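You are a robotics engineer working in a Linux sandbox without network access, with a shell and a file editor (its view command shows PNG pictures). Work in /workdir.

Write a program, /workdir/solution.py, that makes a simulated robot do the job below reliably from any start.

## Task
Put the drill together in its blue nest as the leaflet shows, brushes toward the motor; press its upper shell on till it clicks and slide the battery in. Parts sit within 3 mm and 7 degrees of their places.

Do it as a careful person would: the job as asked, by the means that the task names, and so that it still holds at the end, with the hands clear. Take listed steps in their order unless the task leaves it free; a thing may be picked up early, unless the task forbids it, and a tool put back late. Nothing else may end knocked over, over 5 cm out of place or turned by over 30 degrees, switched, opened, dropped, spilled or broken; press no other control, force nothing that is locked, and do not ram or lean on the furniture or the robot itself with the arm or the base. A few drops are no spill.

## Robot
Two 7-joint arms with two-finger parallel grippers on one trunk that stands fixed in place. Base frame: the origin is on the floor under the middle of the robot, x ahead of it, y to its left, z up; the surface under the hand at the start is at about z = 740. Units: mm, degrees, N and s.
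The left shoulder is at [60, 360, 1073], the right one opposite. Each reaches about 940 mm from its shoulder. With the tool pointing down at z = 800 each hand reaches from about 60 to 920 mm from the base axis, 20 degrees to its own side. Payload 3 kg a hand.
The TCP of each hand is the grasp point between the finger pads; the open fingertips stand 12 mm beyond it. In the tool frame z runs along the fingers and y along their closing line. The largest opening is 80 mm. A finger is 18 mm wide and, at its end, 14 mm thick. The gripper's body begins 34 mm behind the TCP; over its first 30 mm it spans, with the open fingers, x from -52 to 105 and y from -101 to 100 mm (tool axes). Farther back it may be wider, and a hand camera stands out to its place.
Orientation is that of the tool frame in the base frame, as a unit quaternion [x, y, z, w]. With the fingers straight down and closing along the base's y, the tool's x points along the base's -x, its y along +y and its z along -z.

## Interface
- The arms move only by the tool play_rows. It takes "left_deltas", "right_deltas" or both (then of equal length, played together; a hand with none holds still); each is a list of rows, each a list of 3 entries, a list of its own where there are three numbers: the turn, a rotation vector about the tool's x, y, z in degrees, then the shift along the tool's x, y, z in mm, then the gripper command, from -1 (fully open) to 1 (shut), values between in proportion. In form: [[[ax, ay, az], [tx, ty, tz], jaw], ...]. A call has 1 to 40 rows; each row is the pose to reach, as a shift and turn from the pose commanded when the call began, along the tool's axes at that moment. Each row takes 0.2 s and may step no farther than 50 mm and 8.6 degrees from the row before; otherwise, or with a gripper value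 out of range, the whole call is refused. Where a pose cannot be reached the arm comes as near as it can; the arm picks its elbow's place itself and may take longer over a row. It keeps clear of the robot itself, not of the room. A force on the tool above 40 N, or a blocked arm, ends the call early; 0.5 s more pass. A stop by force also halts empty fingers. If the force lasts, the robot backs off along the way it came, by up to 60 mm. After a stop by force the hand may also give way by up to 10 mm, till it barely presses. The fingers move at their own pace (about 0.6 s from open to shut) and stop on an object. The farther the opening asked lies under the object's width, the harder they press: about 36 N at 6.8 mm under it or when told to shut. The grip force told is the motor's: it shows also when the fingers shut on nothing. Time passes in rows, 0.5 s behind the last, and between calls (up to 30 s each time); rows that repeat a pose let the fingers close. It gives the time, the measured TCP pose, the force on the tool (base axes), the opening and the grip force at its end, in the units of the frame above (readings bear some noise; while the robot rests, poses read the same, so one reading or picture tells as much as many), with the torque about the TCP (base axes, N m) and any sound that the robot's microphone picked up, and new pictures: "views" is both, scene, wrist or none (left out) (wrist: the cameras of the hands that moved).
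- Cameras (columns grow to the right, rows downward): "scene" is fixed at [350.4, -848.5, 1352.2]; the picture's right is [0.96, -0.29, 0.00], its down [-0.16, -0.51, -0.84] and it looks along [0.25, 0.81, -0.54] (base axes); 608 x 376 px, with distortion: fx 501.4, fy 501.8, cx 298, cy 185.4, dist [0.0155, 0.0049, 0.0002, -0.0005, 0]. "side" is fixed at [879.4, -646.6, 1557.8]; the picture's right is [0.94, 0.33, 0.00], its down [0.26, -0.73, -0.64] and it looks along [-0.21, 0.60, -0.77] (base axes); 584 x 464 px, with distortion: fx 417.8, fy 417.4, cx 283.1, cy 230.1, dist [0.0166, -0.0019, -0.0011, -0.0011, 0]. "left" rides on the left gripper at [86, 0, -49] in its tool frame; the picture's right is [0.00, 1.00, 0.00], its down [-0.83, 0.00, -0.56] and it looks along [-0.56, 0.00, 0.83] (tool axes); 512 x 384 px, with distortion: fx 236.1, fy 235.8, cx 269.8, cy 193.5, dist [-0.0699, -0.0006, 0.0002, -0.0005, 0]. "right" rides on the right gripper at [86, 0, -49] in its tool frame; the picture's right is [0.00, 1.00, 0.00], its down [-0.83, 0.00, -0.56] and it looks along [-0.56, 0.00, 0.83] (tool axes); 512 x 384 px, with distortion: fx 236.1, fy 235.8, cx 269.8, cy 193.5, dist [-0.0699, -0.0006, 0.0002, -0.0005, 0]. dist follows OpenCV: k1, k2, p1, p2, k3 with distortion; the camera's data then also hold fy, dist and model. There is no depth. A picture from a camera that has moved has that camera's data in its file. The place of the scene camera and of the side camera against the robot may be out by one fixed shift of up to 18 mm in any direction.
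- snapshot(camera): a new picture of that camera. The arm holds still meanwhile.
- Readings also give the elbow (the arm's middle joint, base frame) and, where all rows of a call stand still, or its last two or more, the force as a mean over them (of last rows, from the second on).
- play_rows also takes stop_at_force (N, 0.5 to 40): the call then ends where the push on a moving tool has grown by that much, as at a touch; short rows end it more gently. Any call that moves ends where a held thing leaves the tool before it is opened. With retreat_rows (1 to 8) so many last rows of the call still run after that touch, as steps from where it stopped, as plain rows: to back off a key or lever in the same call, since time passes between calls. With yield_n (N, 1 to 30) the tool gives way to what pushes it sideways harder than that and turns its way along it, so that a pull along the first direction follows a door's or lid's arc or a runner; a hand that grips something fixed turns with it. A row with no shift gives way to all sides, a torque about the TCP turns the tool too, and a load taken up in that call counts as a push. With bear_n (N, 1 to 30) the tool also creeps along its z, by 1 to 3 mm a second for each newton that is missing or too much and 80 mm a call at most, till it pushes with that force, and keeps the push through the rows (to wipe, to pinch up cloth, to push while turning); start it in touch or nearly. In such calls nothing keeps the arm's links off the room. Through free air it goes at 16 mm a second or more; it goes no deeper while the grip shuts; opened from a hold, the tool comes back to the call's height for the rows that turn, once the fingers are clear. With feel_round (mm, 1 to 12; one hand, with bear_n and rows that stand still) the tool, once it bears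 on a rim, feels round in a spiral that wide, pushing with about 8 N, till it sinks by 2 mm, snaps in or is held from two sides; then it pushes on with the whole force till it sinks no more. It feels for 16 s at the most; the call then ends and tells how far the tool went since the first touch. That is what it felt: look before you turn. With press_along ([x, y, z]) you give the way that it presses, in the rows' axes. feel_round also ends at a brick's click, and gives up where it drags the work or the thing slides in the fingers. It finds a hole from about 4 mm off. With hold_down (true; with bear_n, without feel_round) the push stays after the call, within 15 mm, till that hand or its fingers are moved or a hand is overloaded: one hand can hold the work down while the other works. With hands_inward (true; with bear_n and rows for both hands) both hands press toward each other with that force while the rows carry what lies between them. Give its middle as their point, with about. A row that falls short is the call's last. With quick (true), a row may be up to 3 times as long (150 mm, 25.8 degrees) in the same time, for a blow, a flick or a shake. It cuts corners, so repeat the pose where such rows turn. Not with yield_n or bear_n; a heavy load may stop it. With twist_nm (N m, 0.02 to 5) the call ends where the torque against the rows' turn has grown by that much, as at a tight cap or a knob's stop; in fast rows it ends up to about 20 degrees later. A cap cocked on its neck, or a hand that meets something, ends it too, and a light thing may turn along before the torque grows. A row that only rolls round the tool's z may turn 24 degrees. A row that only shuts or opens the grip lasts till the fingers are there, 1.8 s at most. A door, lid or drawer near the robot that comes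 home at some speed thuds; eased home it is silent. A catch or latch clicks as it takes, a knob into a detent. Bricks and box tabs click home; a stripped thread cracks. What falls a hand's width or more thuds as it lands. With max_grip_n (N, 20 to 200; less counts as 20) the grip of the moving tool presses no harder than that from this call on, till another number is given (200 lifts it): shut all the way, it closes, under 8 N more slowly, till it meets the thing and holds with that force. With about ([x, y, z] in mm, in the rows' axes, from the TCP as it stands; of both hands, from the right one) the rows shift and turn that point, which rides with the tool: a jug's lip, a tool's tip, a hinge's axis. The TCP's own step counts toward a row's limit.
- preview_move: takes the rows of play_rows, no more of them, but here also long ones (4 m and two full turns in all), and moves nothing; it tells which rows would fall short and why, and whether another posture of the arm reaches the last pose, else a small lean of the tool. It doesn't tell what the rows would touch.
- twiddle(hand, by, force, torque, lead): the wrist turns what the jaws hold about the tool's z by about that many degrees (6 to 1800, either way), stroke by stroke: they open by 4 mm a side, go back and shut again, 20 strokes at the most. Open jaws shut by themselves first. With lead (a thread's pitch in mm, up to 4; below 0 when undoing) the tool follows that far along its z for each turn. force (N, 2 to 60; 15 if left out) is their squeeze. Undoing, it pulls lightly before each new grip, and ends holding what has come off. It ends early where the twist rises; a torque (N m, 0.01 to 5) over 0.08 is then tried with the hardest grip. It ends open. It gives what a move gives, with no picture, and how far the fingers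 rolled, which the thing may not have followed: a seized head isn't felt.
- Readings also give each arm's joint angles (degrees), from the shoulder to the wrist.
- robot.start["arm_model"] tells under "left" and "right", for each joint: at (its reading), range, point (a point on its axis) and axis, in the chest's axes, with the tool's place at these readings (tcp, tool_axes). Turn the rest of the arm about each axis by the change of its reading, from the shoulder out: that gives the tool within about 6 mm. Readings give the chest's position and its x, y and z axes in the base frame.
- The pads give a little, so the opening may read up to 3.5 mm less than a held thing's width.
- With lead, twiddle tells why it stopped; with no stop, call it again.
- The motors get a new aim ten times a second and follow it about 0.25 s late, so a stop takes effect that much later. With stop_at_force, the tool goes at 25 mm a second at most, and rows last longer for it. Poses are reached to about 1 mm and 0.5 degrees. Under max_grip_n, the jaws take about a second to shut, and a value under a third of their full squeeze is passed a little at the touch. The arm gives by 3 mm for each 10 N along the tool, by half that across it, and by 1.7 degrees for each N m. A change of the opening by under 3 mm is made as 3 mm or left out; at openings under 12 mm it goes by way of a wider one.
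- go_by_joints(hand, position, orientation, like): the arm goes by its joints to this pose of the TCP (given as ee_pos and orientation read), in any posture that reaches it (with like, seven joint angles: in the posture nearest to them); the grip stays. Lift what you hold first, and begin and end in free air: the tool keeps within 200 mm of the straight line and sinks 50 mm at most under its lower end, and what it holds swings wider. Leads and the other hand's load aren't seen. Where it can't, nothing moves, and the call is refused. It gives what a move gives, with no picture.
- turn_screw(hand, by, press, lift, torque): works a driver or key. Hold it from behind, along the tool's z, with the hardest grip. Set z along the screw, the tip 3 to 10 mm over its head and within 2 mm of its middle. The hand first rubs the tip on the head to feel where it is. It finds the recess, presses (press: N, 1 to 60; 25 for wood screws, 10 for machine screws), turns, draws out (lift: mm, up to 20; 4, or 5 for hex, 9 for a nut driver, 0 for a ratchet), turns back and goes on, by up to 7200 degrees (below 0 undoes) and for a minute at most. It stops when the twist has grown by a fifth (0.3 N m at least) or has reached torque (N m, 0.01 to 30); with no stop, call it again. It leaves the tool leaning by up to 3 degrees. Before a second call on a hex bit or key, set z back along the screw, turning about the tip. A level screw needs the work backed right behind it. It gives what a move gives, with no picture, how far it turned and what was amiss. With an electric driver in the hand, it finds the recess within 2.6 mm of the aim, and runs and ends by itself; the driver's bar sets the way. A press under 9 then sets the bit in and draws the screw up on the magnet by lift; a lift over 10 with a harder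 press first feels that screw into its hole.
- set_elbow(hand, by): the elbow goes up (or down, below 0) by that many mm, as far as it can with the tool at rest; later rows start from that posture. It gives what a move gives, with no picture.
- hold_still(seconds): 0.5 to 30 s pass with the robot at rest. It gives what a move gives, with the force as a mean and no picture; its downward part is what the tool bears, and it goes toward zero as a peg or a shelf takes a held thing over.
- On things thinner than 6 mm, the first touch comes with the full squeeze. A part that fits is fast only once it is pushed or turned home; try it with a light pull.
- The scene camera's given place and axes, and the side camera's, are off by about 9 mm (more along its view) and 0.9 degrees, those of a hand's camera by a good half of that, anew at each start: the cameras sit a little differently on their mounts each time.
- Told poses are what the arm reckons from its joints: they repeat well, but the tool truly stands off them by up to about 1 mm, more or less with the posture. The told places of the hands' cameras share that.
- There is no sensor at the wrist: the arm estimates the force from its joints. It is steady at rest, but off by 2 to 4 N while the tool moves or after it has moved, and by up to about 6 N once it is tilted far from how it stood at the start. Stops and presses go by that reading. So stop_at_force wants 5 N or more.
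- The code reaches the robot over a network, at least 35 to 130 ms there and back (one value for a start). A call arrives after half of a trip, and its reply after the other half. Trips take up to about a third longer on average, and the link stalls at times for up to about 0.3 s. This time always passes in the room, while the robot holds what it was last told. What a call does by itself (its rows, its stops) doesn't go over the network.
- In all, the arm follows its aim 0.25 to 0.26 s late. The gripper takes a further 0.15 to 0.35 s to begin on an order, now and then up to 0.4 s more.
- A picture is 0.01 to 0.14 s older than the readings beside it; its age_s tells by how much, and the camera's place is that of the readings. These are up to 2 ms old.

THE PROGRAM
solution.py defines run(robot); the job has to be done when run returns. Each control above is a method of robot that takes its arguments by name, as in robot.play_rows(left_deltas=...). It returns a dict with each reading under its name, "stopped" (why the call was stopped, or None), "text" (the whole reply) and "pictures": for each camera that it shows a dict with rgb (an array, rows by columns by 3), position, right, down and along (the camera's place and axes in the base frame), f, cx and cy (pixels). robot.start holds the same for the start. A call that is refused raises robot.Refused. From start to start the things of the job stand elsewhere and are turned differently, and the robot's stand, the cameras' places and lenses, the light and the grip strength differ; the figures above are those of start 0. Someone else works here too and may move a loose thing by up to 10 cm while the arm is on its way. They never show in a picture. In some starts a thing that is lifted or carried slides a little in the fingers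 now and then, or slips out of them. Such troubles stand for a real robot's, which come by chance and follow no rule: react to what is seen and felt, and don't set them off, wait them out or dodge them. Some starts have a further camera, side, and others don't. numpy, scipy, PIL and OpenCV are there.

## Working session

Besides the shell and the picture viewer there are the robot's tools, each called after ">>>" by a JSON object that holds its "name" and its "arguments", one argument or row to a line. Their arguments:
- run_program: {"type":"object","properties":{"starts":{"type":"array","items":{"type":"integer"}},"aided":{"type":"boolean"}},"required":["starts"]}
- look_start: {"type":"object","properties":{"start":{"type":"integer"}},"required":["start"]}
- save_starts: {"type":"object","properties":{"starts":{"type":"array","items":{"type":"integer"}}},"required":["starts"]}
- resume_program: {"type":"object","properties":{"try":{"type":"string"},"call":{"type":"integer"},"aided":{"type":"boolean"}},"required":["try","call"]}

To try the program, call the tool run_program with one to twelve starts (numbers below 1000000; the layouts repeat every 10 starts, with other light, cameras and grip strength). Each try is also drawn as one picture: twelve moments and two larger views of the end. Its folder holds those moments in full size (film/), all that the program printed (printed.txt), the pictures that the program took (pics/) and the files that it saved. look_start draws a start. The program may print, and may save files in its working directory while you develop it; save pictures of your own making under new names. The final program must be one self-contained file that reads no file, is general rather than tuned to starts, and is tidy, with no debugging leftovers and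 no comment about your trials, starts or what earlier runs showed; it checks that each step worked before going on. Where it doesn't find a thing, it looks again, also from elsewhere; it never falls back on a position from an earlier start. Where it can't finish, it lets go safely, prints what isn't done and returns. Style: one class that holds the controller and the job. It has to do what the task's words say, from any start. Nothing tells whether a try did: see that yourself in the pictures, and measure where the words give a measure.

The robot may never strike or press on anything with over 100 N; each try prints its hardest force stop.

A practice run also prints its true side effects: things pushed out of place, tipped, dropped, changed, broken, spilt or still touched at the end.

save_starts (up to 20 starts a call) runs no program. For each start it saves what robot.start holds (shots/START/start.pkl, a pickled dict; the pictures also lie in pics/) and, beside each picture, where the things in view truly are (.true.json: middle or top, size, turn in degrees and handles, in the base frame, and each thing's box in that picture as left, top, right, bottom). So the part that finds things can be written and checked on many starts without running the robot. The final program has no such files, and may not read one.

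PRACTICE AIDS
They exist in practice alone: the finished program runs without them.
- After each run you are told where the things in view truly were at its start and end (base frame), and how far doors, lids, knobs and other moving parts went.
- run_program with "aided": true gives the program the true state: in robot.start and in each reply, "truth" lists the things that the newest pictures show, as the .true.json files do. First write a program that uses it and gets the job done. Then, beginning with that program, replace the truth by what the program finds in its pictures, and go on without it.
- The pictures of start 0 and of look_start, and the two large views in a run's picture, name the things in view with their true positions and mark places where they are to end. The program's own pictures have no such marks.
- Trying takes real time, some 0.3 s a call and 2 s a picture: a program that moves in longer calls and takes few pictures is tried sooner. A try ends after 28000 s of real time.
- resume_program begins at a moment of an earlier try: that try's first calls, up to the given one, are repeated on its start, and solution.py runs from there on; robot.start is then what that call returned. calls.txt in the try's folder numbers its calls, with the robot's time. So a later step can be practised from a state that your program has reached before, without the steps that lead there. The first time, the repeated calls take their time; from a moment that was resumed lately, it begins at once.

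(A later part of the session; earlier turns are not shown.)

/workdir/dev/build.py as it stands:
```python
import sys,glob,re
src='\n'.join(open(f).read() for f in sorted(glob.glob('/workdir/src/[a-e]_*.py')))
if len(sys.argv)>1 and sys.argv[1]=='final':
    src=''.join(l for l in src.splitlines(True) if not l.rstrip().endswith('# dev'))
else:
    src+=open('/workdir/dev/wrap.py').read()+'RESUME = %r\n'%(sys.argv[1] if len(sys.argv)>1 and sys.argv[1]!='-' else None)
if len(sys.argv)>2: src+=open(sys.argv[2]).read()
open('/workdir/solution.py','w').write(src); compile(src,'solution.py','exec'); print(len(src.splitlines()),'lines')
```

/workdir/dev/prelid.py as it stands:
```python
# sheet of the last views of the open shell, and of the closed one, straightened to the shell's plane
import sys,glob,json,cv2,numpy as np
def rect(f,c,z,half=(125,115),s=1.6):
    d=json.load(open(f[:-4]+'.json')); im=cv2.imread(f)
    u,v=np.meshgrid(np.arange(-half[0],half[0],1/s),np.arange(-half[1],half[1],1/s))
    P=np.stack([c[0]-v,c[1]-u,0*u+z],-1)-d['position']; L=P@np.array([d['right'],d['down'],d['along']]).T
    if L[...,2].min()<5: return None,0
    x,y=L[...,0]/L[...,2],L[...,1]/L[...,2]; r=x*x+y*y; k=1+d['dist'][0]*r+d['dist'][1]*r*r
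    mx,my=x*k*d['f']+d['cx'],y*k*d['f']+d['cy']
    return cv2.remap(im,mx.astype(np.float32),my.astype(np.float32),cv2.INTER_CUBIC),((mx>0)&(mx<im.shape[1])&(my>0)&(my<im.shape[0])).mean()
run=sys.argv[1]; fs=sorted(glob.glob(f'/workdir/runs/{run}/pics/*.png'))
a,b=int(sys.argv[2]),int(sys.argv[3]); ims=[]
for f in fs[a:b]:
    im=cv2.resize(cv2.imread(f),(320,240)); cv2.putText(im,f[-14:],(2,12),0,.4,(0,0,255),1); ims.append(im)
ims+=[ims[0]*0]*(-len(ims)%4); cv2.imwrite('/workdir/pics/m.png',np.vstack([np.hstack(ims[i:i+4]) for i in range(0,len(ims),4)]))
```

View /workdir/pics/m.png

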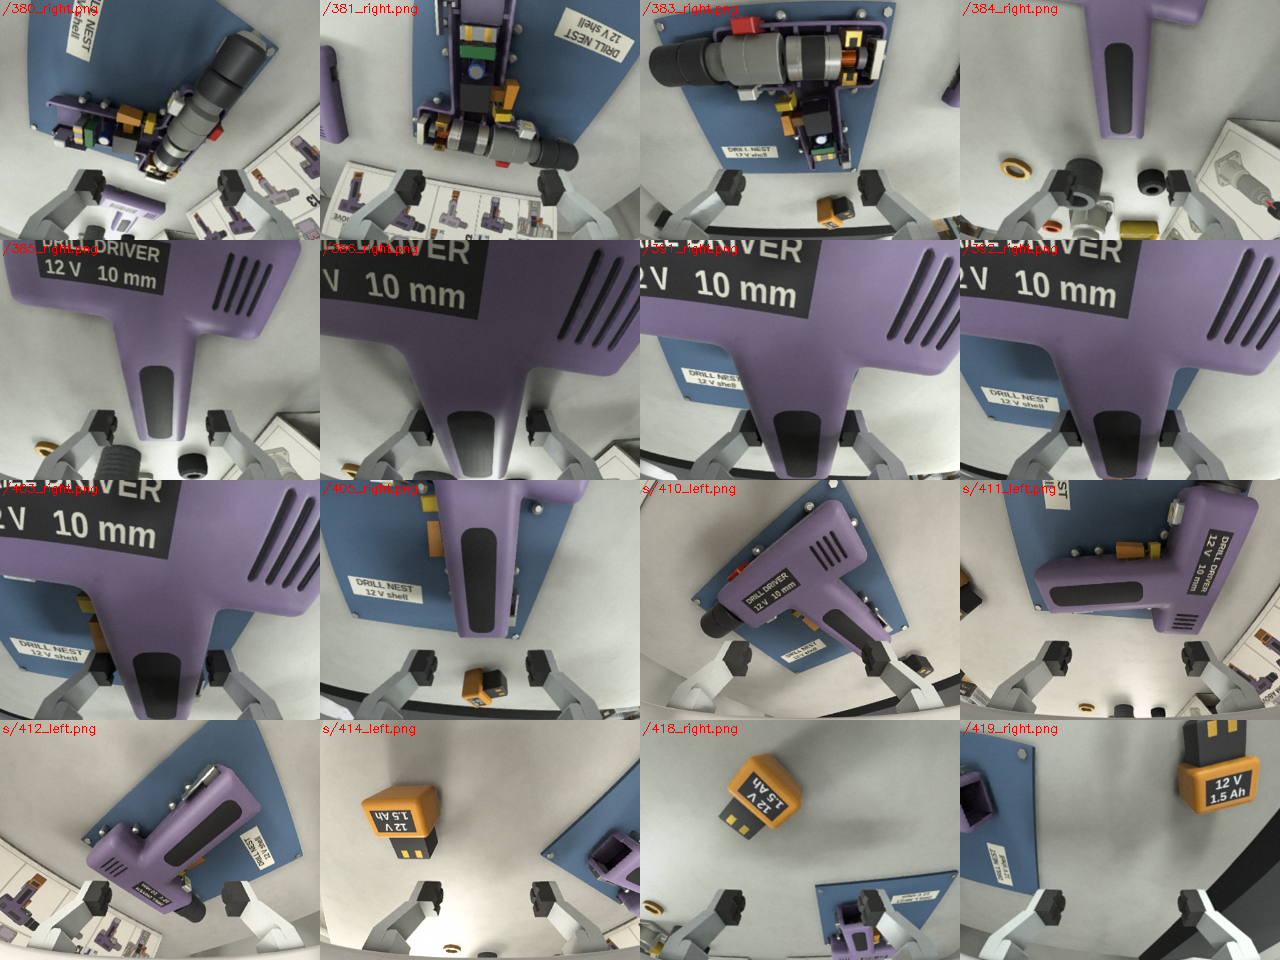

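>>> {"name": "run_program", "arguments": {
  "starts": [92,103,94,105,96,97]
}}

```text
start 92: the program ran to its end; ended at 1047 s after 467 calls; force stops 0; side effects: none; picture: runs/044_start92/film.png
truly, at the start (base frame, mm): gear unit with chuck middle [565.0, 191.0, 760.0], turned 149.0 degrees; drill motor middle [480.0, -23.0, 758.0], turned 17.0 degrees; brass brush holder middle [638.0, 280.0, 752.0], turned -54.0 degrees; brass brush holder middle [718.0, 105.0, 752.0], turned 50.0 degrees; dust filter middle [777.0, 169.0, 753.0], turned 45.0 degrees; red speed slide middle [806.0, -93.0, 751.0], turned -48.0 degrees; white work light middle [780.0, -1.0, 751.0], turned -107.0 degrees; yellow reversing lever middle [680.0, 212.0, 751.0], turned -156.0 degrees; belt clip middle [556.0, 100.0, 751.0], turned -138.0 degrees; trigger switch middle [446.0, 122.0, 756.0], turned 61.0 degrees; blue capacitor middle [765.0, 219.0, 755.0], turned 126.0 degrees; green control board middle [491.0, -86.0, 756.0], turned 148.0 degrees; grey terminal block middle [705.0, -197.0, 755.0], turned 171.0 degrees; drill battery middle [474.0, -305.0, 764.0], turned 10.0 degrees; upper drill shell middle [683.0, -328.0, 752.0], turned 8.0 degrees; lower drill shell middle [637.0, -84.0, 758.0], turned -90.0 degrees
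truly, at the end (base frame, mm): gear unit with chuck middle [700.0, -9.0, 770.0], turned -90.0 degrees; drill motor middle [700.0, -106.0, 770.0], turned -90.0 degrees; brass brush holder middle [685.0, -126.0, 770.0], turned -90.0 degrees; dust filter middle [699.0, -147.0, 770.0], turned 90.0 degrees; red speed slide middle [728.0, -43.0, 770.0], turned -90.0 degrees; white work light middle [673.0, -33.0, 770.0], turned 90.0 degrees; yellow reversing lever middle [659.0, -67.0, 769.0], turned 10.0 degrees; belt clip middle [581.0, -135.0, 770.0], turned -170.0 degrees; trigger switch middle [640.0, -86.0, 770.0], turned -81.0 degrees; blue capacitor middle [619.0, -102.0, 769.0], turned -109.0 degrees; green control board middle [604.0, -104.0, 770.0], turned 99.0 degrees; grey terminal block middle [591.0, -107.0, 769.0], turned 100.0 degrees; drill battery middle [549.0, -114.0, 770.0], turned -80.0 degrees; upper drill shell middle [638.0, -84.0, 782.0], turned -90.0 degrees
Setback: the reversing lever stands otherwise than it seemed.
Setback: the reversing lever stands otherwise than it seemed.
Setback: the gear unit is not where it was.
The drill is together.

start 103: the program ran to its end; ended at 826 s after 386 calls; force stops 0; side effects: none; picture: runs/044_start103/film.png
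truly, at the start (base frame, mm): gear unit with chuck middle [793.0, 241.0, 760.0], turned -132.0 degrees; drill motor middle [785.0, -132.0, 758.0], turned 15.0 degrees; brass brush holder middle [480.0, 196.0, 752.0], turned 159.0 degrees; brass brush holder middle [652.0, 131.0, 752.0], turned 172.0 degrees; dust filter middle [438.0, 167.0, 753.0], turned -87.0 degrees; red speed slide middle [545.0, 139.0, 751.0], turned 122.0 degrees; white work light middle [771.0, 48.0, 751.0], turned 94.0 degrees; yellow reversing lever middle [695.0, 78.0, 751.0], turned 140.0 degrees; belt clip middle [544.0, 214.0, 751.0], turned 51.0 degrees; trigger switch middle [480.0, -241.0, 756.0], turned 100.0 degrees; blue capacitor middle [589.0, 151.0, 755.0], turned 108.0 degrees; green control board middle [582.0, -313.0, 756.0], turned -62.0 degrees; grey terminal block middle [804.0, 56.0, 755.0], turned 131.0 degrees; drill battery middle [480.0, 38.0, 764.0], turned -100.0 degrees; upper drill shell middle [739.0, -327.0, 752.0], turned -8.0 degrees; lower drill shell middle [637.0, -84.0, 758.0], turned -90.0 degrees
truly, at the end (base frame, mm): gear unit with chuck middle [699.0, -7.0, 770.0], turned -89.0 degrees; drill motor middle [700.0, -106.0, 770.0], turned -90.0 degrees; brass brush holder middle [685.0, -125.0, 770.0], turned -90.0 degrees; brass brush holder middle [714.0, -126.0, 770.0], turned 90.0 degrees; dust filter middle [700.0, -147.0, 770.0], turned -90.0 degrees; red speed slide middle [727.0, -43.0, 770.0], turned -90.0 degrees; white work light middle [672.0, -34.0, 770.0], turned 90.0 degrees; yellow reversing lever middle [659.0, -68.0, 769.0], turned 10.0 degrees; belt clip middle [581.0, -135.0, 770.0], turned -170.0 degrees; trigger switch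 middle [641.0, -87.0, 770.0], turned -80.0 degrees; blue capacitor middle [619.0, -103.0, 769.0], turned 19.0 degrees; green control board middle [604.0, -105.0, 770.0], turned -80.0 degrees; grey terminal block middle [592.0, -108.0, 769.0], turned 100.0 degrees; drill battery middle [549.0, -115.0, 770.0], turned -80.0 degrees; upper drill shell middle [638.0, -84.0, 782.0], turned -90.0 degrees
The drill is together.

start 94: the program ran to its end; ended at 892 s after 385 calls; force stops 0; side effects: none; picture: runs/044_start94/film.png
truly, at the start (base frame, mm): gear unit with chuck middle [778.0, 174.0, 760.0], turned -89.0 degrees; drill motor middle [765.0, 14.0, 758.0], turned 86.0 degrees; brass brush holder middle [555.0, 17.0, 752.0], turned 4.0 degrees; brass brush holder middle [440.0, 90.0, 752.0], turned 134.0 degrees; dust filter middle [626.0, 126.0, 753.0], turned 6.0 degrees; red speed slide middle [790.0, -82.0, 751.0], turned 178.0 degrees; white work light middle [576.0, 63.0, 751.0], turned -180.0 degrees; yellow reversing lever middle [624.0, 56.0, 751.0], turned -1.0 degrees; belt clip middle [685.0, 196.0, 751.0], turned 74.0 degrees; trigger switch middle [572.0, 193.0, 756.0], turned 85.0 degrees; blue capacitor middle [733.0, 115.0, 755.0], turned 112.0 degrees; green control board middle [852.0, -379.0, 756.0], turned 35.0 degrees; grey terminal block middle [487.0, -370.0, 755.0], turned -63.0 degrees; drill battery middle [469.0, -120.0, 764.0], turned 79.0 degrees; upper drill shell middle [661.0, -374.0, 752.0], turned -109.0 degrees; lower drill shell middle [637.0, -134.0, 758.0], turned -90.0 degrees
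truly, at the end (base frame, mm): gear unit with chuck middle [700.0, -59.0, 770.0], turned -90.0 degrees; drill motor middle [700.0, -156.0, 770.0], turned -91.0 degrees; brass brush holder middle [714.0, -175.0, 770.0], turned 90.0 degrees; brass brush holder middle [686.0, -176.0, 770.0], turned -90.0 degrees; dust filter middle [700.0, -197.0, 770.0], turned 90.0 degrees; red speed slide middle [727.0, -93.0, 770.0], turned -90.0 degrees; white work light middle [672.0, -84.0, 770.0], turned 90.0 degrees; yellow reversing lever middle [658.0, -118.0, 769.0], turned 10.0 degrees; belt clip middle [581.0, -185.0, 770.0], turned -170.0 degrees; trigger switch middle [640.0, -136.0, 770.0], turned -80.0 degrees; blue capacitor middle [619.0, -153.0, 769.0], turned 20.0 degrees; green control board middle [604.0, -155.0, 770.0], turned -80.0 degrees; grey terminal block middle [591.0, -157.0, 769.0], turned 100.0 degrees; drill battery middle [549.0, -165.0, 770.0], turned -80.0 degrees; upper drill shell middle [638.0, -135.0, 782.0], turned -90.0 degrees
Setback: the upper shell is not where it was.
The drill is together.

start 105: the program ran to its end; ended at 861 s after 395 calls; force stops 0; side effects: none; picture: runs/044_start105/film.png
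truly, at the start (base frame, mm): gear unit with chuck middle [720.0, 275.0, 760.0], turned -168.0 degrees; drill motor middle [760.0, 34.0, 758.0], turned -89.0 degrees; brass brush holder middle [707.0, 179.0, 752.0], turned -102.0 degrees; brass brush holder middle [701.0, 98.0, 752.0], turned -178.0 degrees; dust filter middle [571.0, 213.0, 753.0], turned -161.0 degrees; red speed slide middle [544.0, -202.0, 751.0], turned 93.0 degrees; white work light middle [898.0, 254.0, 751.0], turned 55.0 degrees; yellow reversing lever middle [399.0, 13.0, 751.0], turned 134.0 degrees; belt clip middle [655.0, 147.0, 751.0], turned 70.0 degrees; trigger switch middle [577.0, 84.0, 756.0], turned 96.0 degrees; blue capacitor middle [801.0, -68.0, 755.0], turned 169.0 degrees; green control board middle [784.0, 144.0, 756.0], turned -60.0 degrees; grey terminal block middle [757.0, -164.0, 755.0], turned -157.0 degrees; drill battery middle [390.0, -173.0, 764.0], turned 147.0 degrees; upper drill shell middle [633.0, -373.0, 752.0], turned 0.0 degrees; lower drill shell middle [637.0, -84.0, 758.0], turned -90.0 degrees
truly, at the end (base frame, mm): gear unit with chuck middle [699.0, -7.0, 770.0], turned -89.0 degrees; drill motor middle [700.0, -105.0, 770.0], turned -90.0 degrees; brass brush holder middle [686.0, -126.0, 770.0], turned -90.0 degrees; brass brush holder middle [714.0, -126.0, 770.0], turned 90.0 degrees; dust filter middle [700.0, -147.0, 770.0], turned 90.0 degrees; red speed slide middle [727.0, -44.0, 770.0], turned -90.0 degrees; white work light middle [672.0, -33.0, 770.0], turned 90.0 degrees; yellow reversing lever middle [659.0, -68.0, 769.0], turned 10.0 degrees; belt clip middle [581.0, -135.0, 770.0], turned -170.0 degrees; trigger switch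 middle [640.0, -86.0, 770.0], turned -80.0 degrees; blue capacitor middle [619.0, -102.0, 769.0], turned -22.0 degrees; green control board middle [604.0, -106.0, 770.0], turned 100.0 degrees; grey terminal block middle [592.0, -107.0, 769.0], turned -80.0 degrees; drill battery middle [549.0, -115.0, 770.0], turned -81.0 degrees; upper drill shell middle [638.0, -84.0, 782.0], turned -90.0 degrees
Setback: the speed slide stands otherwise than it seemed.
The drill is together.

start 96: the program ran to its end; ended at 1291 s after 515 calls; force stops 0; side effects: none; picture: runs/044_start96/film.png
truly, at the start (base frame, mm): gear unit with chuck middle [768.0, 188.0, 760.0], turned -89.0 degrees; drill motor middle [594.0, 199.0, 758.0], turned 61.0 degrees; brass brush holder middle [752.0, -161.0, 752.0], turned 18.0 degrees; brass brush holder middle [922.0, 159.0, 752.0], turned -159.0 degrees; dust filter middle [667.0, 192.0, 753.0], turned -162.0 degrees; red speed slide middle [458.0, -82.0, 751.0], turned 169.0 degrees; white work light middle [419.0, -42.0, 751.0], turned 56.0 degrees; yellow reversing lever middle [770.0, -88.0, 751.0], turned -140.0 degrees; belt clip middle [535.0, 177.0, 751.0], turned 96.0 degrees; trigger switch middle [413.0, 136.0, 756.0], turned -144.0 degrees; blue capacitor middle [554.0, -221.0, 755.0], turned -149.0 degrees; green control board middle [655.0, 75.0, 756.0], turned 82.0 degrees; grey terminal block middle [641.0, -223.0, 755.0], turned -105.0 degrees; drill battery middle [418.0, -159.0, 764.0], turned 117.0 degrees; upper drill shell middle [595.0, -366.0, 752.0], turned 70.0 degrees; lower drill shell middle [637.0, -84.0, 758.0], turned -90.0 degrees
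truly, at the end (base frame, mm): gear unit with chuck middle [699.0, -7.0, 770.0], turned -90.0 degrees; drill motor middle [699.0, -105.0, 770.0], turned -89.0 degrees; brass brush holder middle [714.0, -125.0, 770.0], turned 90.0 degrees; brass brush holder middle [686.0, -125.0, 770.0], turned -90.0 degrees; dust filter middle [700.0, -147.0, 770.0], turned 90.0 degrees; red speed slide middle [728.0, -44.0, 770.0], turned -90.0 degrees; white work light middle [672.0, -34.0, 770.0], turned 90.0 degrees; yellow reversing lever middle [658.0, -68.0, 769.0], turned 10.0 degrees; belt clip middle [580.0, -136.0, 770.0], turned -170.0 degrees; trigger switch middle [640.0, -87.0, 770.0], turned -80.0 degrees; blue capacitor middle [620.0, -103.0, 769.0], turned 133.0 degrees; green control board middle [604.0, -105.0, 770.0], turned -80.0 degrees; grey terminal block middle [592.0, -108.0, 769.0], turned -80.0 degrees; drill battery middle [549.0, -114.0, 770.0], turned -80.0 degrees; upper drill shell middle [638.0, -84.0, 782.0], turned -90.0 degrees
Setback: the brush holder stands otherwise than it seemed.
Setback: the brush holder stands otherwise than it seemed.
Setback: the dust filter slipped out of the fingers.
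Setback: the reversing lever is not where it was.
Setback: the reversing lever slipped out of the fingers.
Setback: the belt clip slipped out of the fingers.
The drill is together.

start 97: the program ran to its end; ended at 1445 s after 550 calls; force stops 0; side effects: none; picture: runs/044_start97/film.png
truly, at the start (base frame, mm): gear unit with chuck middle [765.0, 269.0, 760.0], turned -80.0 degrees; drill motor middle [799.0, 61.0, 758.0], turned -114.0 degrees; brass brush holder middle [571.0, 312.0, 752.0], turned 81.0 degrees; brass brush holder middle [416.0, 51.0, 752.0], turned 46.0 degrees; dust filter middle [482.0, 196.0, 753.0], turned 17.0 degrees; red speed slide middle [481.0, 87.0, 751.0], turned 60.0 degrees; white work light middle [434.0, 139.0, 751.0], turned 141.0 degrees; yellow reversing lever middle [527.0, 248.0, 751.0], turned 1.0 degrees; belt clip middle [696.0, 353.0, 751.0], turned -119.0 degrees; trigger switch middle [689.0, 254.0, 756.0], turned 165.0 degrees; blue capacitor middle [830.0, 252.0, 755.0], turned 41.0 degrees; green control board middle [434.0, -118.0, 756.0], turned 140.0 degrees; grey terminal block middle [721.0, -125.0, 755.0], turned -3.0 degrees; drill battery middle [555.0, -244.0, 764.0], turned 169.0 degrees; upper drill shell middle [712.0, -265.0, 752.0], turned 21.0 degrees; lower drill shell middle [637.0, 16.0, 758.0], turned -90.0 degrees
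truly, at the end (base frame, mm): gear unit with chuck middle [699.0, 93.0, 770.0], turned -89.0 degrees; drill motor middle [700.0, -5.0, 770.0], turned -90.0 degrees; brass brush holder middle [714.0, -25.0, 770.0], turned 90.0 degrees; brass brush holder middle [686.0, -24.0, 770.0], turned -90.0 degrees; dust filter middle [700.0, -46.0, 770.0], turned -90.0 degrees; red speed slide middle [727.0, 57.0, 770.0], turned -90.0 degrees; white work light middle [672.0, 67.0, 770.0], turned 90.0 degrees; yellow reversing lever middle [658.0, 33.0, 769.0], turned 10.0 degrees; belt clip middle [581.0, -35.0, 770.0], turned -170.0 degrees; trigger switch middle [640.0, 14.0, 770.0], turned -80.0 degrees; blue capacitor middle [619.0, -2.0, 769.0], turned -118.0 degrees; green control board middle [604.0, -4.0, 770.0], turned -80.0 degrees; grey terminal block middle [592.0, -6.0, 769.0], turned -80.0 degrees; drill battery middle [549.0, -14.0, 770.0], turned -80.0 degrees; upper drill shell middle [638.0, 16.0, 782.0], turned -90.0 degrees
Setback: the brush holder slipped out of the fingers.
Setback: the speed slide stands otherwise than it seemed.
Setback: the belt clip is not where it was.
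Setback: the belt clip is not where it was.
The drill is together.
```

```bash
cd /workdir; python3 dev/prelid.py 044_start92 -30 -18; cat dev/jr.sh; for r in runs/03[4-9]_* runs/04[01]_*; do [ -f $r/trace.txt ] && grep JUDGE $r/trace.txt | tail -1 | tr '|' '\n' | grep "revers\|belt\|work\|speed" | tr '\n' ' ' | sed "s#^#$r #" && echo; done | grep -v '^$' | cut -c1-200
```

```text
#!/bin/bash
# brief result of runs: setbacks, examined, last judge (only large errors)
for r in /workdir/runs/$1*; do echo "== $(basename $r)"; grep -E "Setback|EXAMINED|Not done|Traceback" $r/trace.txt | cut -c1-175
grep JUDGE $r/trace.txt | tail -1 | python3 -c "
import sys,re,math
l=sys.stdin.read()[6:].strip(); out=[]; items=l.split(' | ') if l else []
for it in items:
    m=re.match(r'(.{1,7}?) \[(.*)\] y(\S+) t(\S+)',it); d=math.dist(list(map(float,m[2].split())),[0,0,0])
    if d>1.7 or float(m[4])>2 or (abs(float(m[3]))>2 and 'capa' not in it): out.append(it)
print('JUDGE',len(items),'in view;',' | '.join(out))"
done
runs/035_start49  speed s [0.8 0.1 0.1] y0 t0   work li [-0.1 -0.3 0.1] y0 t0   reversi [0.0 -0.5 -0.9] y0 t6   belt cl [0.7 -0.6 0.1] y0 t2  
runs/035_start51  speed s [0.2 -0.7 0.1] y-0 t0   work li [1.1 -0.1 0.1] y-0 t0   reversi [0.1 -0.4 -0.9] y-0 t6   belt cl [1.4 -0.9 0.1] y-0 t3  
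runs/035_start52  speed s [0.8 -0.9 0.1] y0 t0   work li [-0.1 0.7 0.1] y0 t0   reversi [0.0 0.5 -0.9] y0 t5   belt cl [0.6 -0.7 0.1] y0 t2  
runs/035_start53  speed s [-0.6 -0.0 0.1] y0 t0   work li [0.8 0.5 0.1] y0 t0   reversi [-0.1 0.5 -0.9] y0 t6   belt cl [0.9 0.6 0.1] y0 t3  
runs/038_start56  speed s [0.8 -0.9 0.1] y0 t0   work li [-0.1 -0.3 0.1] y0 t0   reversi [0.0 -0.5 -0.9] y0 t4   belt cl [0.7 0.4 0.1] y0 t1  
runs/038_start57  speed s [-0.3 -0.9 0.1] y0 t0   work li [-0.1 -0.3 0.1] y0 t0   reversi [0.0 -0.5 -0.9] y0 t6   belt cl [0.7 0.4 0.1] y0 t5  
runs/038_start58  speed s [0.5 0.0 0.1] y0 t0   work li [-0.2 0.5 0.1] y0 t0   reversi [-1.0 0.5 -0.9] y0 t5   belt cl [-0.2 0.5 0.1] y0 t1  
runs/038_start60  speed s [-0.2 -0.9 0.1] y0 t0   work li [-0.1 -0.3 0.1] y0 t0   reversi [0.0 -0.5 -0.9] y0 t5   belt cl [0.6 0.3 0.1] y-1 t1  
runs/038_start64  speed s [-0.5 -1.0 0.1] y0 t0   work li [0.8 0.6 0.1] y0 t0   reversi [-0.0 -0.5 -0.9] y0 t5   belt cl [0.8 -0.5 0.1] y0 t1  
runs/038_start69  speed s [0.4 -1.1 0.1] y0 t0   work li [0.8 0.5 0.1] y0 t0   reversi [-0.1 0.4 -0.9] y0 t5   belt cl [0.9 0.6 0.1] y0 t0  
runs/040_start81  speed s [-0.1 0.2 0.1] y1 t0   work li [-0.1 0.7 0.1] y0 t0   reversi [-1.0 -0.5 -0.9] y0 t4   belt cl [1.6 0.3 0.1] y0 t1  
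runs/040_start84  speed s [0.6 0.0 0.1] y0 t0   work li [0.8 0.6 0.1] y0 t0   reversi [-0.0 -0.5 -0.9] y0 t5   belt cl [0.8 0.5 0.1] y0 t1  
runs/041_start88  speed s [-0.3 -0.9 0.1] y0 t0   work li [-0.1 -0.3 0.1] y1 t0   reversi [0.0 -0.5 -0.9] y0 t5   belt cl [0.7 0.4 0.1] y0 t1  
runs/041_start93  speed s [-1.0 0.2 0.1] y0 t0   work li [-1.0 -0.2 0.1] y0 t2   reversi [-0.9 -0.4 -0.9] y0 t7   belt cl [0.5 0.2 0.1] y-2 t2  
runs/041_start95  speed s [1.0 0.2 0.1] y0 t0   work li [1.0 -0.2 0.1] y-1 t0   reversi [0.1 0.6 0.1] y0 t2   belt cl [0.5 0.2 0.1] y0 t1  
```

View /workdir/pics/m.png

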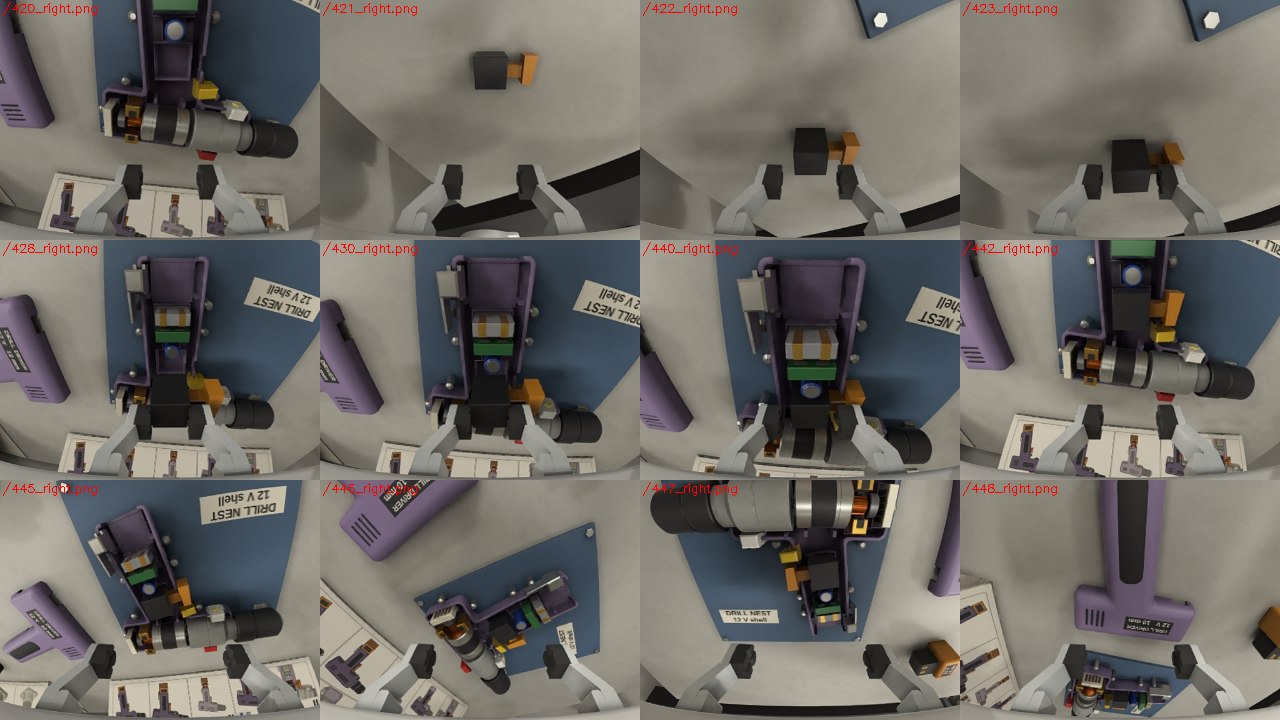

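```bash
cd /workdir; cat dev/exp_lever.py; for r in 038_start56 038_start57 038_start58 038_start60 041_start93 041_start95; do echo == $r; grep -E "TILT|JUDGE|righted" runs/$r/trace.txt | sed 's/^JUDGE.*\(reversi[^|]*|[^|]*\).*/JUDGE \1/' | cut -c1-110 | tail -14; done
```

```text
def experiment(job):
    job.reading = job.robot.start
    for h in job.hands: h.aim = job.tool(h)
    hand, part = job.hands[0], job.parts[3]; hand.gap = 0.0
    def tilt():
        t = [t for t in job.reading['truth'] if 'lever' in t['name']][0]; return '%s%s' % (t['tilt'], _f(t['centre'], 0))
    frame = job.shell.pose @ part.seat
    start = frame @ tool_pose([3, 11.3 + 19, 17 + TIP, 180, 0, 0])
    start = max([start, frame @ tool_pose([3, 11.3 + 19, 17 + TIP, 0, 0, 0])], key=lambda t: job.slack(hand, t))
    job.measure_shell([job.travel(hand, raised(start, 20), look=True)])
    start = job.shell.pose @ part.seat @ inverse(frame) @ start; frame = job.shell.pose @ part.seat
    for z, push, force, (out_, up_, step) in ((14, 11, 8, (10, 0, 30)), (14, 11, 8, (6, -4, 0.5)), (14, 11, 8, (10, -3, 30)), (14, 11, 8, (2, 10, 1)), (14, 11, 8, (6, 0, 0.2)), (14, 11, 8, (2, 12, 30)), (14, 11, 8, (10, 0, 30)), (15, 11, 8, (4, -5, 0.5))):
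        over = pose(-9 * frame[:3, 1]) @ raised(start, 12)
        job.move(hand, raised(start, 12), over); job.feel(hand, raised(over, -11.5), 0.8, 5); job.move(hand, over, raised(start, 12))
        out = [tilt()]
        job.settle(hand, np.zeros(3), raised(start, 12)[:3, 3], 0.6)
        job.feel(hand, raised(hand.aim, start[2, 3] + z - 17 - job.tool(hand)[2, 3]), 2); s = hand.aim; out.append(tilt())
        ok = job.feel(hand, pose(-push * frame[:3, 1]) @ s, 0.5, force); out.append(tilt()); at = six(inverse(frame) @ job.tool(hand))[:3]
        job.move(hand, pose(out_ * frame[:3, 1] + UP * up_) @ hand.aim, step=step); out.append(tilt()); job.move(hand, s, step=3)
        job.move(hand, raised(hand.aim, 25), step=7); job.play(hand, [hand.aim] * 15); out.append(tilt())
        print('The drill', z, out_, up_, step, ok, _f(at), *out)
== 038_start56
#367 TILT belt clip 1 t 1149.5
#369 TILT belt clip 0 t 1155.5
#378 TILT belt clip 4 t 1168.6
#402 TILT yellow reversing lever 7 t 1215.4
JUDGE reversi [-0.9 -0.4 -0.9] y0 t7 | belt cl [0.5 0.2 0.1] y0 t4 
JUDGE reversi [0.1 -0.4 -0.9] y-0 t7 | belt cl [0.5 0.2 0.1] y-0 t4 
JUDGE reversi [-0.9 -0.4 -0.9] y-0 t7 | belt cl [0.4 0.1 0.1] y-0 t4 
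#561 TILT belt clip 6 t 1583.2
#561 note righted [2.22 17.30 26.87 -179.75 0.21 0.33]
#562 TILT belt clip 1 t 1584.1
#572 TILT yellow reversing lever 6 t 1600.5
#572 note righted [3.52 22.26 26.43 -0.08 179.96 0.72]
#573 TILT yellow reversing lever 4 t 1601.2
JUDGE reversi [0.0 -0.5 -0.9] y0 t4 | belt cl [0.7 0.4 0.1] y0 t1 
== 038_start57
#183 TILT belt clip 1 t 398.8
#185 TILT belt clip 0 t 406.0
#197 TILT belt clip 3 t 420.8
JUDGE reversi [-0.9 0.6 -0.9] y-0 t6 | belt cl [0.5 1.2 0.1] y-0 t3 
#347 TILT yellow reversing lever 7 t 752.0
#347 TILT belt clip 4 t 752.0
JUDGE reversi [-0.9 0.6 -0.9] y-0 t7 | belt cl [0.4 1.1 0.1] y-0 t4 
JUDGE reversi [0.1 -0.4 -0.9] y0 t7 | belt cl [1.5 0.2 0.1] y0 t4 
#385 TILT belt clip 5 t 843.0
#385 note righted [2.45 18.39 25.44 -179.76 0.20 0.15]
#392 TILT yellow reversing lever 4 t 862.2
#392 note righted [2.81 22.26 26.43 -0.19 179.98 0.36]
#393 TILT yellow reversing lever 6 t 863.0
JUDGE reversi [0.0 -0.5 -0.9] y0 t6 | belt cl [0.7 0.4 0.1] y0 t5 
== 038_start58
#215 TILT belt clip 6 t 433.8
#216 TILT yellow reversing lever 6 t 435.4
#216 TILT belt clip 5 t 435.4
JUDGE reversi [0.0 -0.5 -0.9] y0 t6 | belt cl [0.6 0.3 0.1] y0 t5 
#360 TILT yellow reversing lever 7 t 705.1
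JUDGE reversi [0.0 0.5 -0.9] y0 t7 | belt cl [1.6 0.3 0.1] y0 t5 
JUDGE reversi [0.1 -0.4 -0.9] y0 t7 | belt cl [0.5 0.2 0.1] y0 t5 
#399 TILT belt clip 4 t 797.9
#399 note righted [1.90 16.79 26.40 179.99 -0.35 0.18]
#400 TILT belt clip 1 t 798.8
#406 TILT yellow reversing lever 2 t 811.6
#406 note righted [3.03 23.42 26.75 0.17 -179.98 0.36]
#407 TILT yellow reversing lever 5 t 812.4
JUDGE reversi [-1.0 0.5 -0.9] y0 t5 | belt cl [-0.2 0.5 0.1] y0 t1 
== 038_start60
#236 TILT belt clip 2 t 517.4
#246 TILT belt clip 3 t 531.0
JUDGE reversi [-0.7 0.8 -0.9] y0 t4 | belt cl [0.8 -0.4 0.1] y0 t3 
#389 TILT yellow reversing lever 5 t 895.9
JUDGE reversi [-0.8 0.6 -0.9] y-0 t5 | belt cl [1.2 -0.0 0.1] y-0 t3 
#413 TILT belt clip 4 t 960.9
JUDGE reversi [-1.0 0.5 -0.9] y0 t5 | belt cl [0.6 1.3 0.1] y0 t4 
#429 TILT belt clip 6 t 1007.4
#429 note righted [2.19 19.91 25.66 179.65 -0.20 0.13]
#430 TILT belt clip 1 t 1008.1
#440 TILT yellow reversing lever 4 t 1024.3
#440 note righted [3.76 22.27 26.46 0.02 179.79 -0.39]
#441 TILT yellow reversing lever 5 t 1025.1
JUDGE reversi [0.0 -0.5 -0.9] y0 t5 | belt cl [0.6 0.3 0.1] y-1 t1 
== 041_start93
#419 TILT belt clip 4 t 1116.2
#421 TILT belt clip 5 t 1118.5
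#422 TILT yellow reversing lever 8 t 1123.9
#422 TILT belt clip 7 t 1123.9
#423 TILT yellow reversing lever 7 t 1125.5
#423 TILT belt clip 4 t 1125.5
#424 TILT belt clip 3 t 1127.2
#430 TILT belt clip 4 t 1142.1
#431 TILT yellow reversing lever 9 t 1147.6
#431 TILT belt clip 8 t 1147.6
#432 TILT yellow reversing lever 7 t 1148.6
#432 TILT belt clip 6 t 1148.6
#433 TILT belt clip 2 t 1150.2
JUDGE reversi [-0.9 -0.4 -0.9] y0 t7 | belt cl [0.5 0.2 0.1] y-2 t2 
== 041_start95
#742 TILT belt clip 3 t 2192.5
#767 TILT yellow reversing lever 6 t 2243.4
#774 TILT belt clip 4 t 2251.6
#782 TILT yellow reversing lever 4 t 2264.8
#784 TILT yellow reversing lever 5 t 2268.4
JUDGE reversi [0.1 0.6 -0.9] y-0 t5 | belt cl [1.4 0.1 0.1] y-0 t4 
JUDGE reversi [0.1 -0.4 -0.9] y-0 t5 | belt cl [0.3 0.1 0.1] y-0 t4 
#819 TILT belt clip 5 t 2354.3
#819 note righted [1.82 17.00 26.25 -179.79 0.23 -0.39]
#820 TILT belt clip 1 t 2355.1
#826 TILT yellow reversing lever 6 t 2368.2
#826 note righted [3.39 23.11 26.72 -0.12 179.99 0.18]
#827 TILT yellow reversing lever 2 t 2368.9
JUDGE reversi [0.1 0.6 0.1] y0 t2 | belt cl [0.5 0.2 0.1] y0 t1 
```

```bash
cd /workdir; python3 dev/build.py; cmp <(cat src/*.py) <(cat /tmp/src_v8/*.py) && echo same
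```

```text
1956 lines
same
```

>>> {"name": "run_program", "arguments": {
  "starts": [98,99,100,101,102,104],
  "aided": true
}}

```text
start 98: the program ran to its end; ended at 856 s after 409 calls; force stops 0; side effects: none; picture: runs/045_start98/film.png
truly, at the start (base frame, mm): gear unit with chuck middle [817.0, 234.0, 760.0], turned -37.0 degrees; drill motor middle [759.0, 78.0, 758.0], turned 7.0 degrees; brass brush holder middle [766.0, -215.0, 752.0], turned -62.0 degrees; brass brush holder middle [605.0, 201.0, 752.0], turned -16.0 degrees; dust filter middle [659.0, 121.0, 753.0], turned 164.0 degrees; red speed slide middle [483.0, 87.0, 751.0], turned -174.0 degrees; white work light middle [788.0, 135.0, 751.0], turned -143.0 degrees; yellow reversing lever middle [417.0, 257.0, 751.0], turned 3.0 degrees; belt clip middle [470.0, 206.0, 751.0], turned -32.0 degrees; trigger switch middle [391.0, 82.0, 756.0], turned 33.0 degrees; blue capacitor middle [787.0, -23.0, 755.0], turned 55.0 degrees; green control board middle [699.0, -178.0, 756.0], turned 170.0 degrees; grey terminal block middle [718.0, -362.0, 755.0], turned 45.0 degrees; drill battery middle [437.0, -207.0, 764.0], turned 26.0 degrees; upper drill shell middle [588.0, -319.0, 752.0], turned 11.0 degrees; lower drill shell middle [637.0, -84.0, 758.0], turned -90.0 degrees
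truly, at the end (base frame, mm): gear unit with chuck middle [699.0, -7.0, 770.0], turned -90.0 degrees; drill motor middle [699.0, -106.0, 770.0], turned -90.0 degrees; brass brush holder middle [714.0, -125.0, 770.0], turned 90.0 degrees; brass brush holder middle [685.0, -126.0, 770.0], turned -90.0 degrees; dust filter middle [700.0, -147.0, 770.0], turned -90.0 degrees; red speed slide middle [727.0, -43.0, 770.0], turned -90.0 degrees; white work light middle [672.0, -34.0, 770.0], turned 90.0 degrees; belt clip middle [580.0, -135.0, 770.0], turned -170.0 degrees; trigger switch middle [640.0, -87.0, 770.0], turned -80.0 degrees; blue capacitor middle [619.0, -102.0, 769.0], turned -104.0 degrees; green control board middle [603.0, -106.0, 770.0], turned 100.0 degrees; grey terminal block middle [591.0, -108.0, 769.0], turned 100.0 degrees; drill battery middle [549.0, -114.0, 770.0], turned -80.0 degrees; upper drill shell middle [637.0, -84.0, 782.0], turned -90.0 degrees
Setback: the speed slide stands otherwise than it seemed.
The drill is together.
cpu 131 real 810 robot 856 calls 409

start 99: the program ran to its end; ended at 909 s after 401 calls; force stops 0; side effects: none; picture: runs/045_start99/film.png
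truly, at the start (base frame, mm): gear unit with chuck middle [774.0, 172.0, 760.0], turned 85.0 degrees; drill motor middle [792.0, -4.0, 758.0], turned -92.0 degrees; brass brush holder middle [504.0, 129.0, 752.0], turned 70.0 degrees; brass brush holder middle [662.0, 237.0, 752.0], turned 33.0 degrees; dust filter middle [475.0, 175.0, 753.0], turned -52.0 degrees; red speed slide middle [759.0, 58.0, 751.0], turned -72.0 degrees; white work light middle [575.0, 171.0, 751.0], turned 147.0 degrees; yellow reversing lever middle [478.0, 254.0, 751.0], turned 107.0 degrees; belt clip middle [677.0, 143.0, 751.0], turned -143.0 degrees; trigger switch middle [419.0, 38.0, 756.0], turned -50.0 degrees; blue capacitor middle [660.0, -249.0, 755.0], turned -67.0 degrees; green control board middle [720.0, -247.0, 756.0], turned 160.0 degrees; grey terminal block middle [751.0, -23.0, 755.0], turned -80.0 degrees; drill battery middle [502.0, -312.0, 764.0], turned -35.0 degrees; upper drill shell middle [694.0, -393.0, 752.0], turned 104.0 degrees; lower drill shell middle [637.0, -84.0, 758.0], turned -90.0 degrees
truly, at the end (base frame, mm): gear unit with chuck middle [699.0, -7.0, 770.0], turned -90.0 degrees; drill motor middle [700.0, -106.0, 770.0], turned -90.0 degrees; brass brush holder middle [685.0, -126.0, 770.0], turned -90.0 degrees; brass brush holder middle [714.0, -125.0, 770.0], turned 90.0 degrees; dust filter middle [700.0, -147.0, 770.0], turned -90.0 degrees; red speed slide middle [728.0, -43.0, 770.0], turned -90.0 degrees; white work light middle [672.0, -33.0, 770.0], turned 90.0 degrees; yellow reversing lever middle [659.0, -68.0, 769.0], turned 10.0 degrees; belt clip middle [581.0, -136.0, 770.0], turned -170.0 degrees; trigger switch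 middle [640.0, -87.0, 770.0], turned -80.0 degrees; blue capacitor middle [619.0, -103.0, 769.0], turned -158.0 degrees; green control board middle [604.0, -105.0, 770.0], turned 101.0 degrees; grey terminal block middle [592.0, -108.0, 769.0], turned -80.0 degrees; drill battery middle [550.0, -114.0, 770.0], turned -80.0 degrees; upper drill shell middle [638.0, -84.0, 782.0], turned -90.0 degrees
Setback: the gear unit is not where it was.
The drill is together.
cpu 157 real 861 robot 909 calls 401

start 100: the program ran to its end; ended at 880 s after 397 calls; force stops 0; side effects: none; picture: runs/045_start100/film.png
truly, at the start (base frame, mm): gear unit with chuck middle [822.0, 246.0, 760.0], turned -173.0 degrees; drill motor middle [768.0, 60.0, 758.0], turned -46.0 degrees; brass brush holder middle [658.0, 156.0, 752.0], turned 26.0 degrees; brass brush holder middle [881.0, 162.0, 752.0], turned 150.0 degrees; dust filter middle [786.0, -42.0, 753.0], turned 67.0 degrees; red speed slide middle [469.0, 2.0, 751.0], turned -161.0 degrees; white work light middle [567.0, 199.0, 751.0], turned 72.0 degrees; yellow reversing lever middle [499.0, 133.0, 751.0], turned 116.0 degrees; belt clip middle [710.0, 128.0, 751.0], turned -167.0 degrees; trigger switch middle [501.0, 246.0, 756.0], turned 122.0 degrees; blue capacitor middle [615.0, 105.0, 755.0], turned -46.0 degrees; green control board middle [781.0, -105.0, 756.0], turned 65.0 degrees; grey terminal block middle [629.0, -236.0, 755.0], turned 25.0 degrees; drill battery middle [404.0, -141.0, 764.0], turned -146.0 degrees; upper drill shell middle [702.0, -358.0, 752.0], turned -6.0 degrees; lower drill shell middle [637.0, -84.0, 758.0], turned -90.0 degrees
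truly, at the end (base frame, mm): gear unit with chuck middle [700.0, -8.0, 770.0], turned -90.0 degrees; drill motor middle [700.0, -105.0, 770.0], turned -90.0 degrees; brass brush holder middle [714.0, -125.0, 770.0], turned 90.0 degrees; brass brush holder middle [685.0, -126.0, 770.0], turned -90.0 degrees; dust filter middle [699.0, -147.0, 770.0], turned 90.0 degrees; red speed slide middle [728.0, -43.0, 770.0], turned -90.0 degrees; white work light middle [672.0, -33.0, 770.0], turned 90.0 degrees; yellow reversing lever middle [659.0, -68.0, 769.0], turned 10.0 degrees; belt clip middle [581.0, -135.0, 770.0], turned -170.0 degrees; trigger switch middle [641.0, -87.0, 770.0], turned -80.0 degrees; blue capacitor middle [619.0, -103.0, 769.0], turned -121.0 degrees; green control board middle [604.0, -106.0, 770.0], turned -80.0 degrees; grey terminal block middle [592.0, -108.0, 769.0], turned 100.0 degrees; drill battery middle [550.0, -114.0, 770.0], turned -80.0 degrees; upper drill shell middle [638.0, -84.0, 782.0], turned -90.0 degrees
Setback: the brush holder stands otherwise than it seemed.
Setback: the gear unit slipped out of the fingers.
The drill is together.
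cpu 146 real 832 robot 880 calls 397

start 101: the program ran to its end; ended at 872 s after 416 calls; force stops 0; side effects: none; picture: runs/045_start101/film.png
truly, at the start (base frame, mm): gear unit with chuck middle [812.0, 172.0, 760.0], turned 37.0 degrees; drill motor middle [854.0, -46.0, 758.0], turned -84.0 degrees; brass brush holder middle [658.0, 97.0, 752.0], turned 88.0 degrees; brass brush holder middle [714.0, 54.0, 752.0], turned 149.0 degrees; dust filter middle [419.0, 7.0, 753.0], turned 9.0 degrees; red speed slide middle [522.0, 23.0, 751.0], turned -19.0 degrees; white work light middle [833.0, -127.0, 751.0], turned 156.0 degrees; yellow reversing lever middle [423.0, -46.0, 751.0], turned 20.0 degrees; belt clip middle [458.0, -222.0, 751.0], turned -54.0 degrees; trigger switch middle [615.0, 121.0, 756.0], turned -88.0 degrees; blue capacitor middle [724.0, 109.0, 755.0], turned 88.0 degrees; green control board middle [833.0, 87.0, 756.0], turned 57.0 degrees; grey terminal block middle [767.0, 79.0, 755.0], turned 39.0 degrees; drill battery middle [558.0, -303.0, 764.0], turned 57.0 degrees; upper drill shell middle [762.0, -393.0, 752.0], turned 96.0 degrees; lower drill shell middle [687.0, -134.0, 758.0], turned -90.0 degrees
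truly, at the end (base frame, mm): gear unit with chuck middle [750.0, -59.0, 770.0], turned -90.0 degrees; drill motor middle [750.0, -156.0, 770.0], turned -91.0 degrees; brass brush holder middle [764.0, -176.0, 770.0], turned 90.0 degrees; brass brush holder middle [735.0, -176.0, 770.0], turned -90.0 degrees; dust filter middle [749.0, -197.0, 770.0], turned -90.0 degrees; red speed slide middle [778.0, -93.0, 770.0], turned -90.0 degrees; white work light middle [723.0, -84.0, 770.0], turned 90.0 degrees; yellow reversing lever middle [708.0, -118.0, 769.0], turned 10.0 degrees; belt clip middle [630.0, -185.0, 770.0], turned -170.0 degrees; trigger switch middle [689.0, -137.0, 770.0], turned -80.0 degrees; blue capacitor middle [668.0, -152.0, 769.0], turned 21.0 degrees; green control board middle [654.0, -155.0, 770.0], turned -80.0 degrees; grey terminal block middle [642.0, -157.0, 769.0], turned -80.0 degrees; drill battery middle [599.0, -164.0, 770.0], turned -80.0 degrees; upper drill shell middle [687.0, -134.0, 782.0], turned -90.0 degrees
The drill is together.
cpu 127 real 807 robot 872 calls 416

start 102: the program ran to its end; ended at 996 s after 444 calls; force stops 0; side effects: none; picture: runs/045_start102/film.png
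truly, at the start (base frame, mm): gear unit with chuck middle [565.0, 191.0, 760.0], turned 149.0 degrees; drill motor middle [480.0, -23.0, 758.0], turned 17.0 degrees; brass brush holder middle [638.0, 280.0, 752.0], turned -54.0 degrees; brass brush holder middle [718.0, 105.0, 752.0], turned 50.0 degrees; dust filter middle [777.0, 169.0, 753.0], turned 45.0 degrees; red speed slide middle [806.0, -93.0, 751.0], turned -48.0 degrees; white work light middle [780.0, -1.0, 751.0], turned -107.0 degrees; yellow reversing lever middle [680.0, 212.0, 751.0], turned -156.0 degrees; belt clip middle [556.0, 100.0, 751.0], turned -138.0 degrees; trigger switch middle [446.0, 122.0, 756.0], turned 61.0 degrees; blue capacitor middle [765.0, 219.0, 755.0], turned 126.0 degrees; green control board middle [491.0, -86.0, 756.0], turned 148.0 degrees; grey terminal block middle [705.0, -197.0, 755.0], turned 171.0 degrees; drill battery middle [474.0, -305.0, 764.0], turned 10.0 degrees; upper drill shell middle [683.0, -328.0, 752.0], turned 8.0 degrees; lower drill shell middle [637.0, -84.0, 758.0], turned -90.0 degrees
truly, at the end (base frame, mm): gear unit with chuck middle [699.0, -7.0, 770.0], turned -89.0 degrees; drill motor middle [700.0, -106.0, 770.0], turned -90.0 degrees; brass brush holder middle [714.0, -126.0, 770.0], turned 90.0 degrees; brass brush holder middle [686.0, -125.0, 770.0], turned -90.0 degrees; dust filter middle [700.0, -147.0, 770.0], turned 90.0 degrees; red speed slide middle [727.0, -43.0, 770.0], turned -90.0 degrees; white work light middle [672.0, -33.0, 770.0], turned 90.0 degrees; yellow reversing lever middle [658.0, -68.0, 769.0], turned 10.0 degrees; belt clip middle [580.0, -136.0, 770.0], turned -170.0 degrees; trigger switch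 middle [640.0, -87.0, 770.0], turned -80.0 degrees; blue capacitor middle [618.0, -102.0, 769.0], turned -128.0 degrees; green control board middle [604.0, -105.0, 770.0], turned 100.0 degrees; grey terminal block middle [591.0, -107.0, 769.0], turned 100.0 degrees; drill battery middle [550.0, -115.0, 770.0], turned -80.0 degrees; upper drill shell middle [638.0, -84.0, 782.0], turned -90.0 degrees
Setback: the reversing lever is not where it was.
Setback: the capacitor slipped out of the fingers.
The drill is together.
cpu 157 real 869 robot 996 calls 444

start 104: the program ran to its end; ended at 829 s after 381 calls; force stops 0; side effects: none; picture: runs/045_start104/film.png
truly, at the start (base frame, mm): gear unit with chuck middle [778.0, 175.0, 760.0], turned -89.0 degrees; drill motor middle [765.0, 14.0, 758.0], turned 86.0 degrees; brass brush holder middle [555.0, 18.0, 752.0], turned 4.0 degrees; brass brush holder middle [440.0, 90.0, 752.0], turned 134.0 degrees; dust filter middle [626.0, 127.0, 753.0], turned 6.0 degrees; red speed slide middle [791.0, -82.0, 751.0], turned 178.0 degrees; white work light middle [576.0, 63.0, 751.0], turned -180.0 degrees; yellow reversing lever middle [623.0, 56.0, 751.0], turned -1.0 degrees; belt clip middle [684.0, 197.0, 751.0], turned 74.0 degrees; trigger switch middle [572.0, 193.0, 756.0], turned 85.0 degrees; blue capacitor middle [733.0, 115.0, 755.0], turned 112.0 degrees; green control board middle [852.0, -378.0, 756.0], turned 35.0 degrees; grey terminal block middle [488.0, -370.0, 755.0], turned -63.0 degrees; drill battery middle [469.0, -120.0, 764.0], turned 80.0 degrees; upper drill shell middle [661.0, -374.0, 752.0], turned -109.0 degrees; lower drill shell middle [637.0,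 -134.0, 758.0], turned -90.0 degrees
truly, at the end (base frame, mm): gear unit with chuck middle [700.0, -58.0, 770.0], turned -90.0 degrees; drill motor middle [700.0, -155.0, 770.0], turned -91.0 degrees; brass brush holder middle [714.0, -175.0, 770.0], turned 89.0 degrees; brass brush holder middle [685.0, -175.0, 770.0], turned -91.0 degrees; dust filter middle [700.0, -196.0, 770.0], turned -90.0 degrees; red speed slide middle [728.0, -94.0, 770.0], turned -90.0 degrees; white work light middle [673.0, -84.0, 770.0], turned 90.0 degrees; yellow reversing lever middle [658.0, -118.0, 769.0], turned 10.0 degrees; belt clip middle [580.0, -185.0, 770.0], turned -170.0 degrees; trigger switch middle [640.0, -136.0, 770.0], turned -80.0 degrees; blue capacitor middle [619.0, -153.0, 769.0], turned 25.0 degrees; green control board middle [604.0, -155.0, 770.0], turned -81.0 degrees; grey terminal block middle [591.0, -157.0, 769.0], turned 100.0 degrees; drill battery middle [549.0, -164.0, 770.0], turned -81.0 degrees; upper drill shell middle [638.0, -134.0, 782.0], turned -90.0 degrees
The drill is together.
cpu 129 real 754 robot 829 calls 381
```

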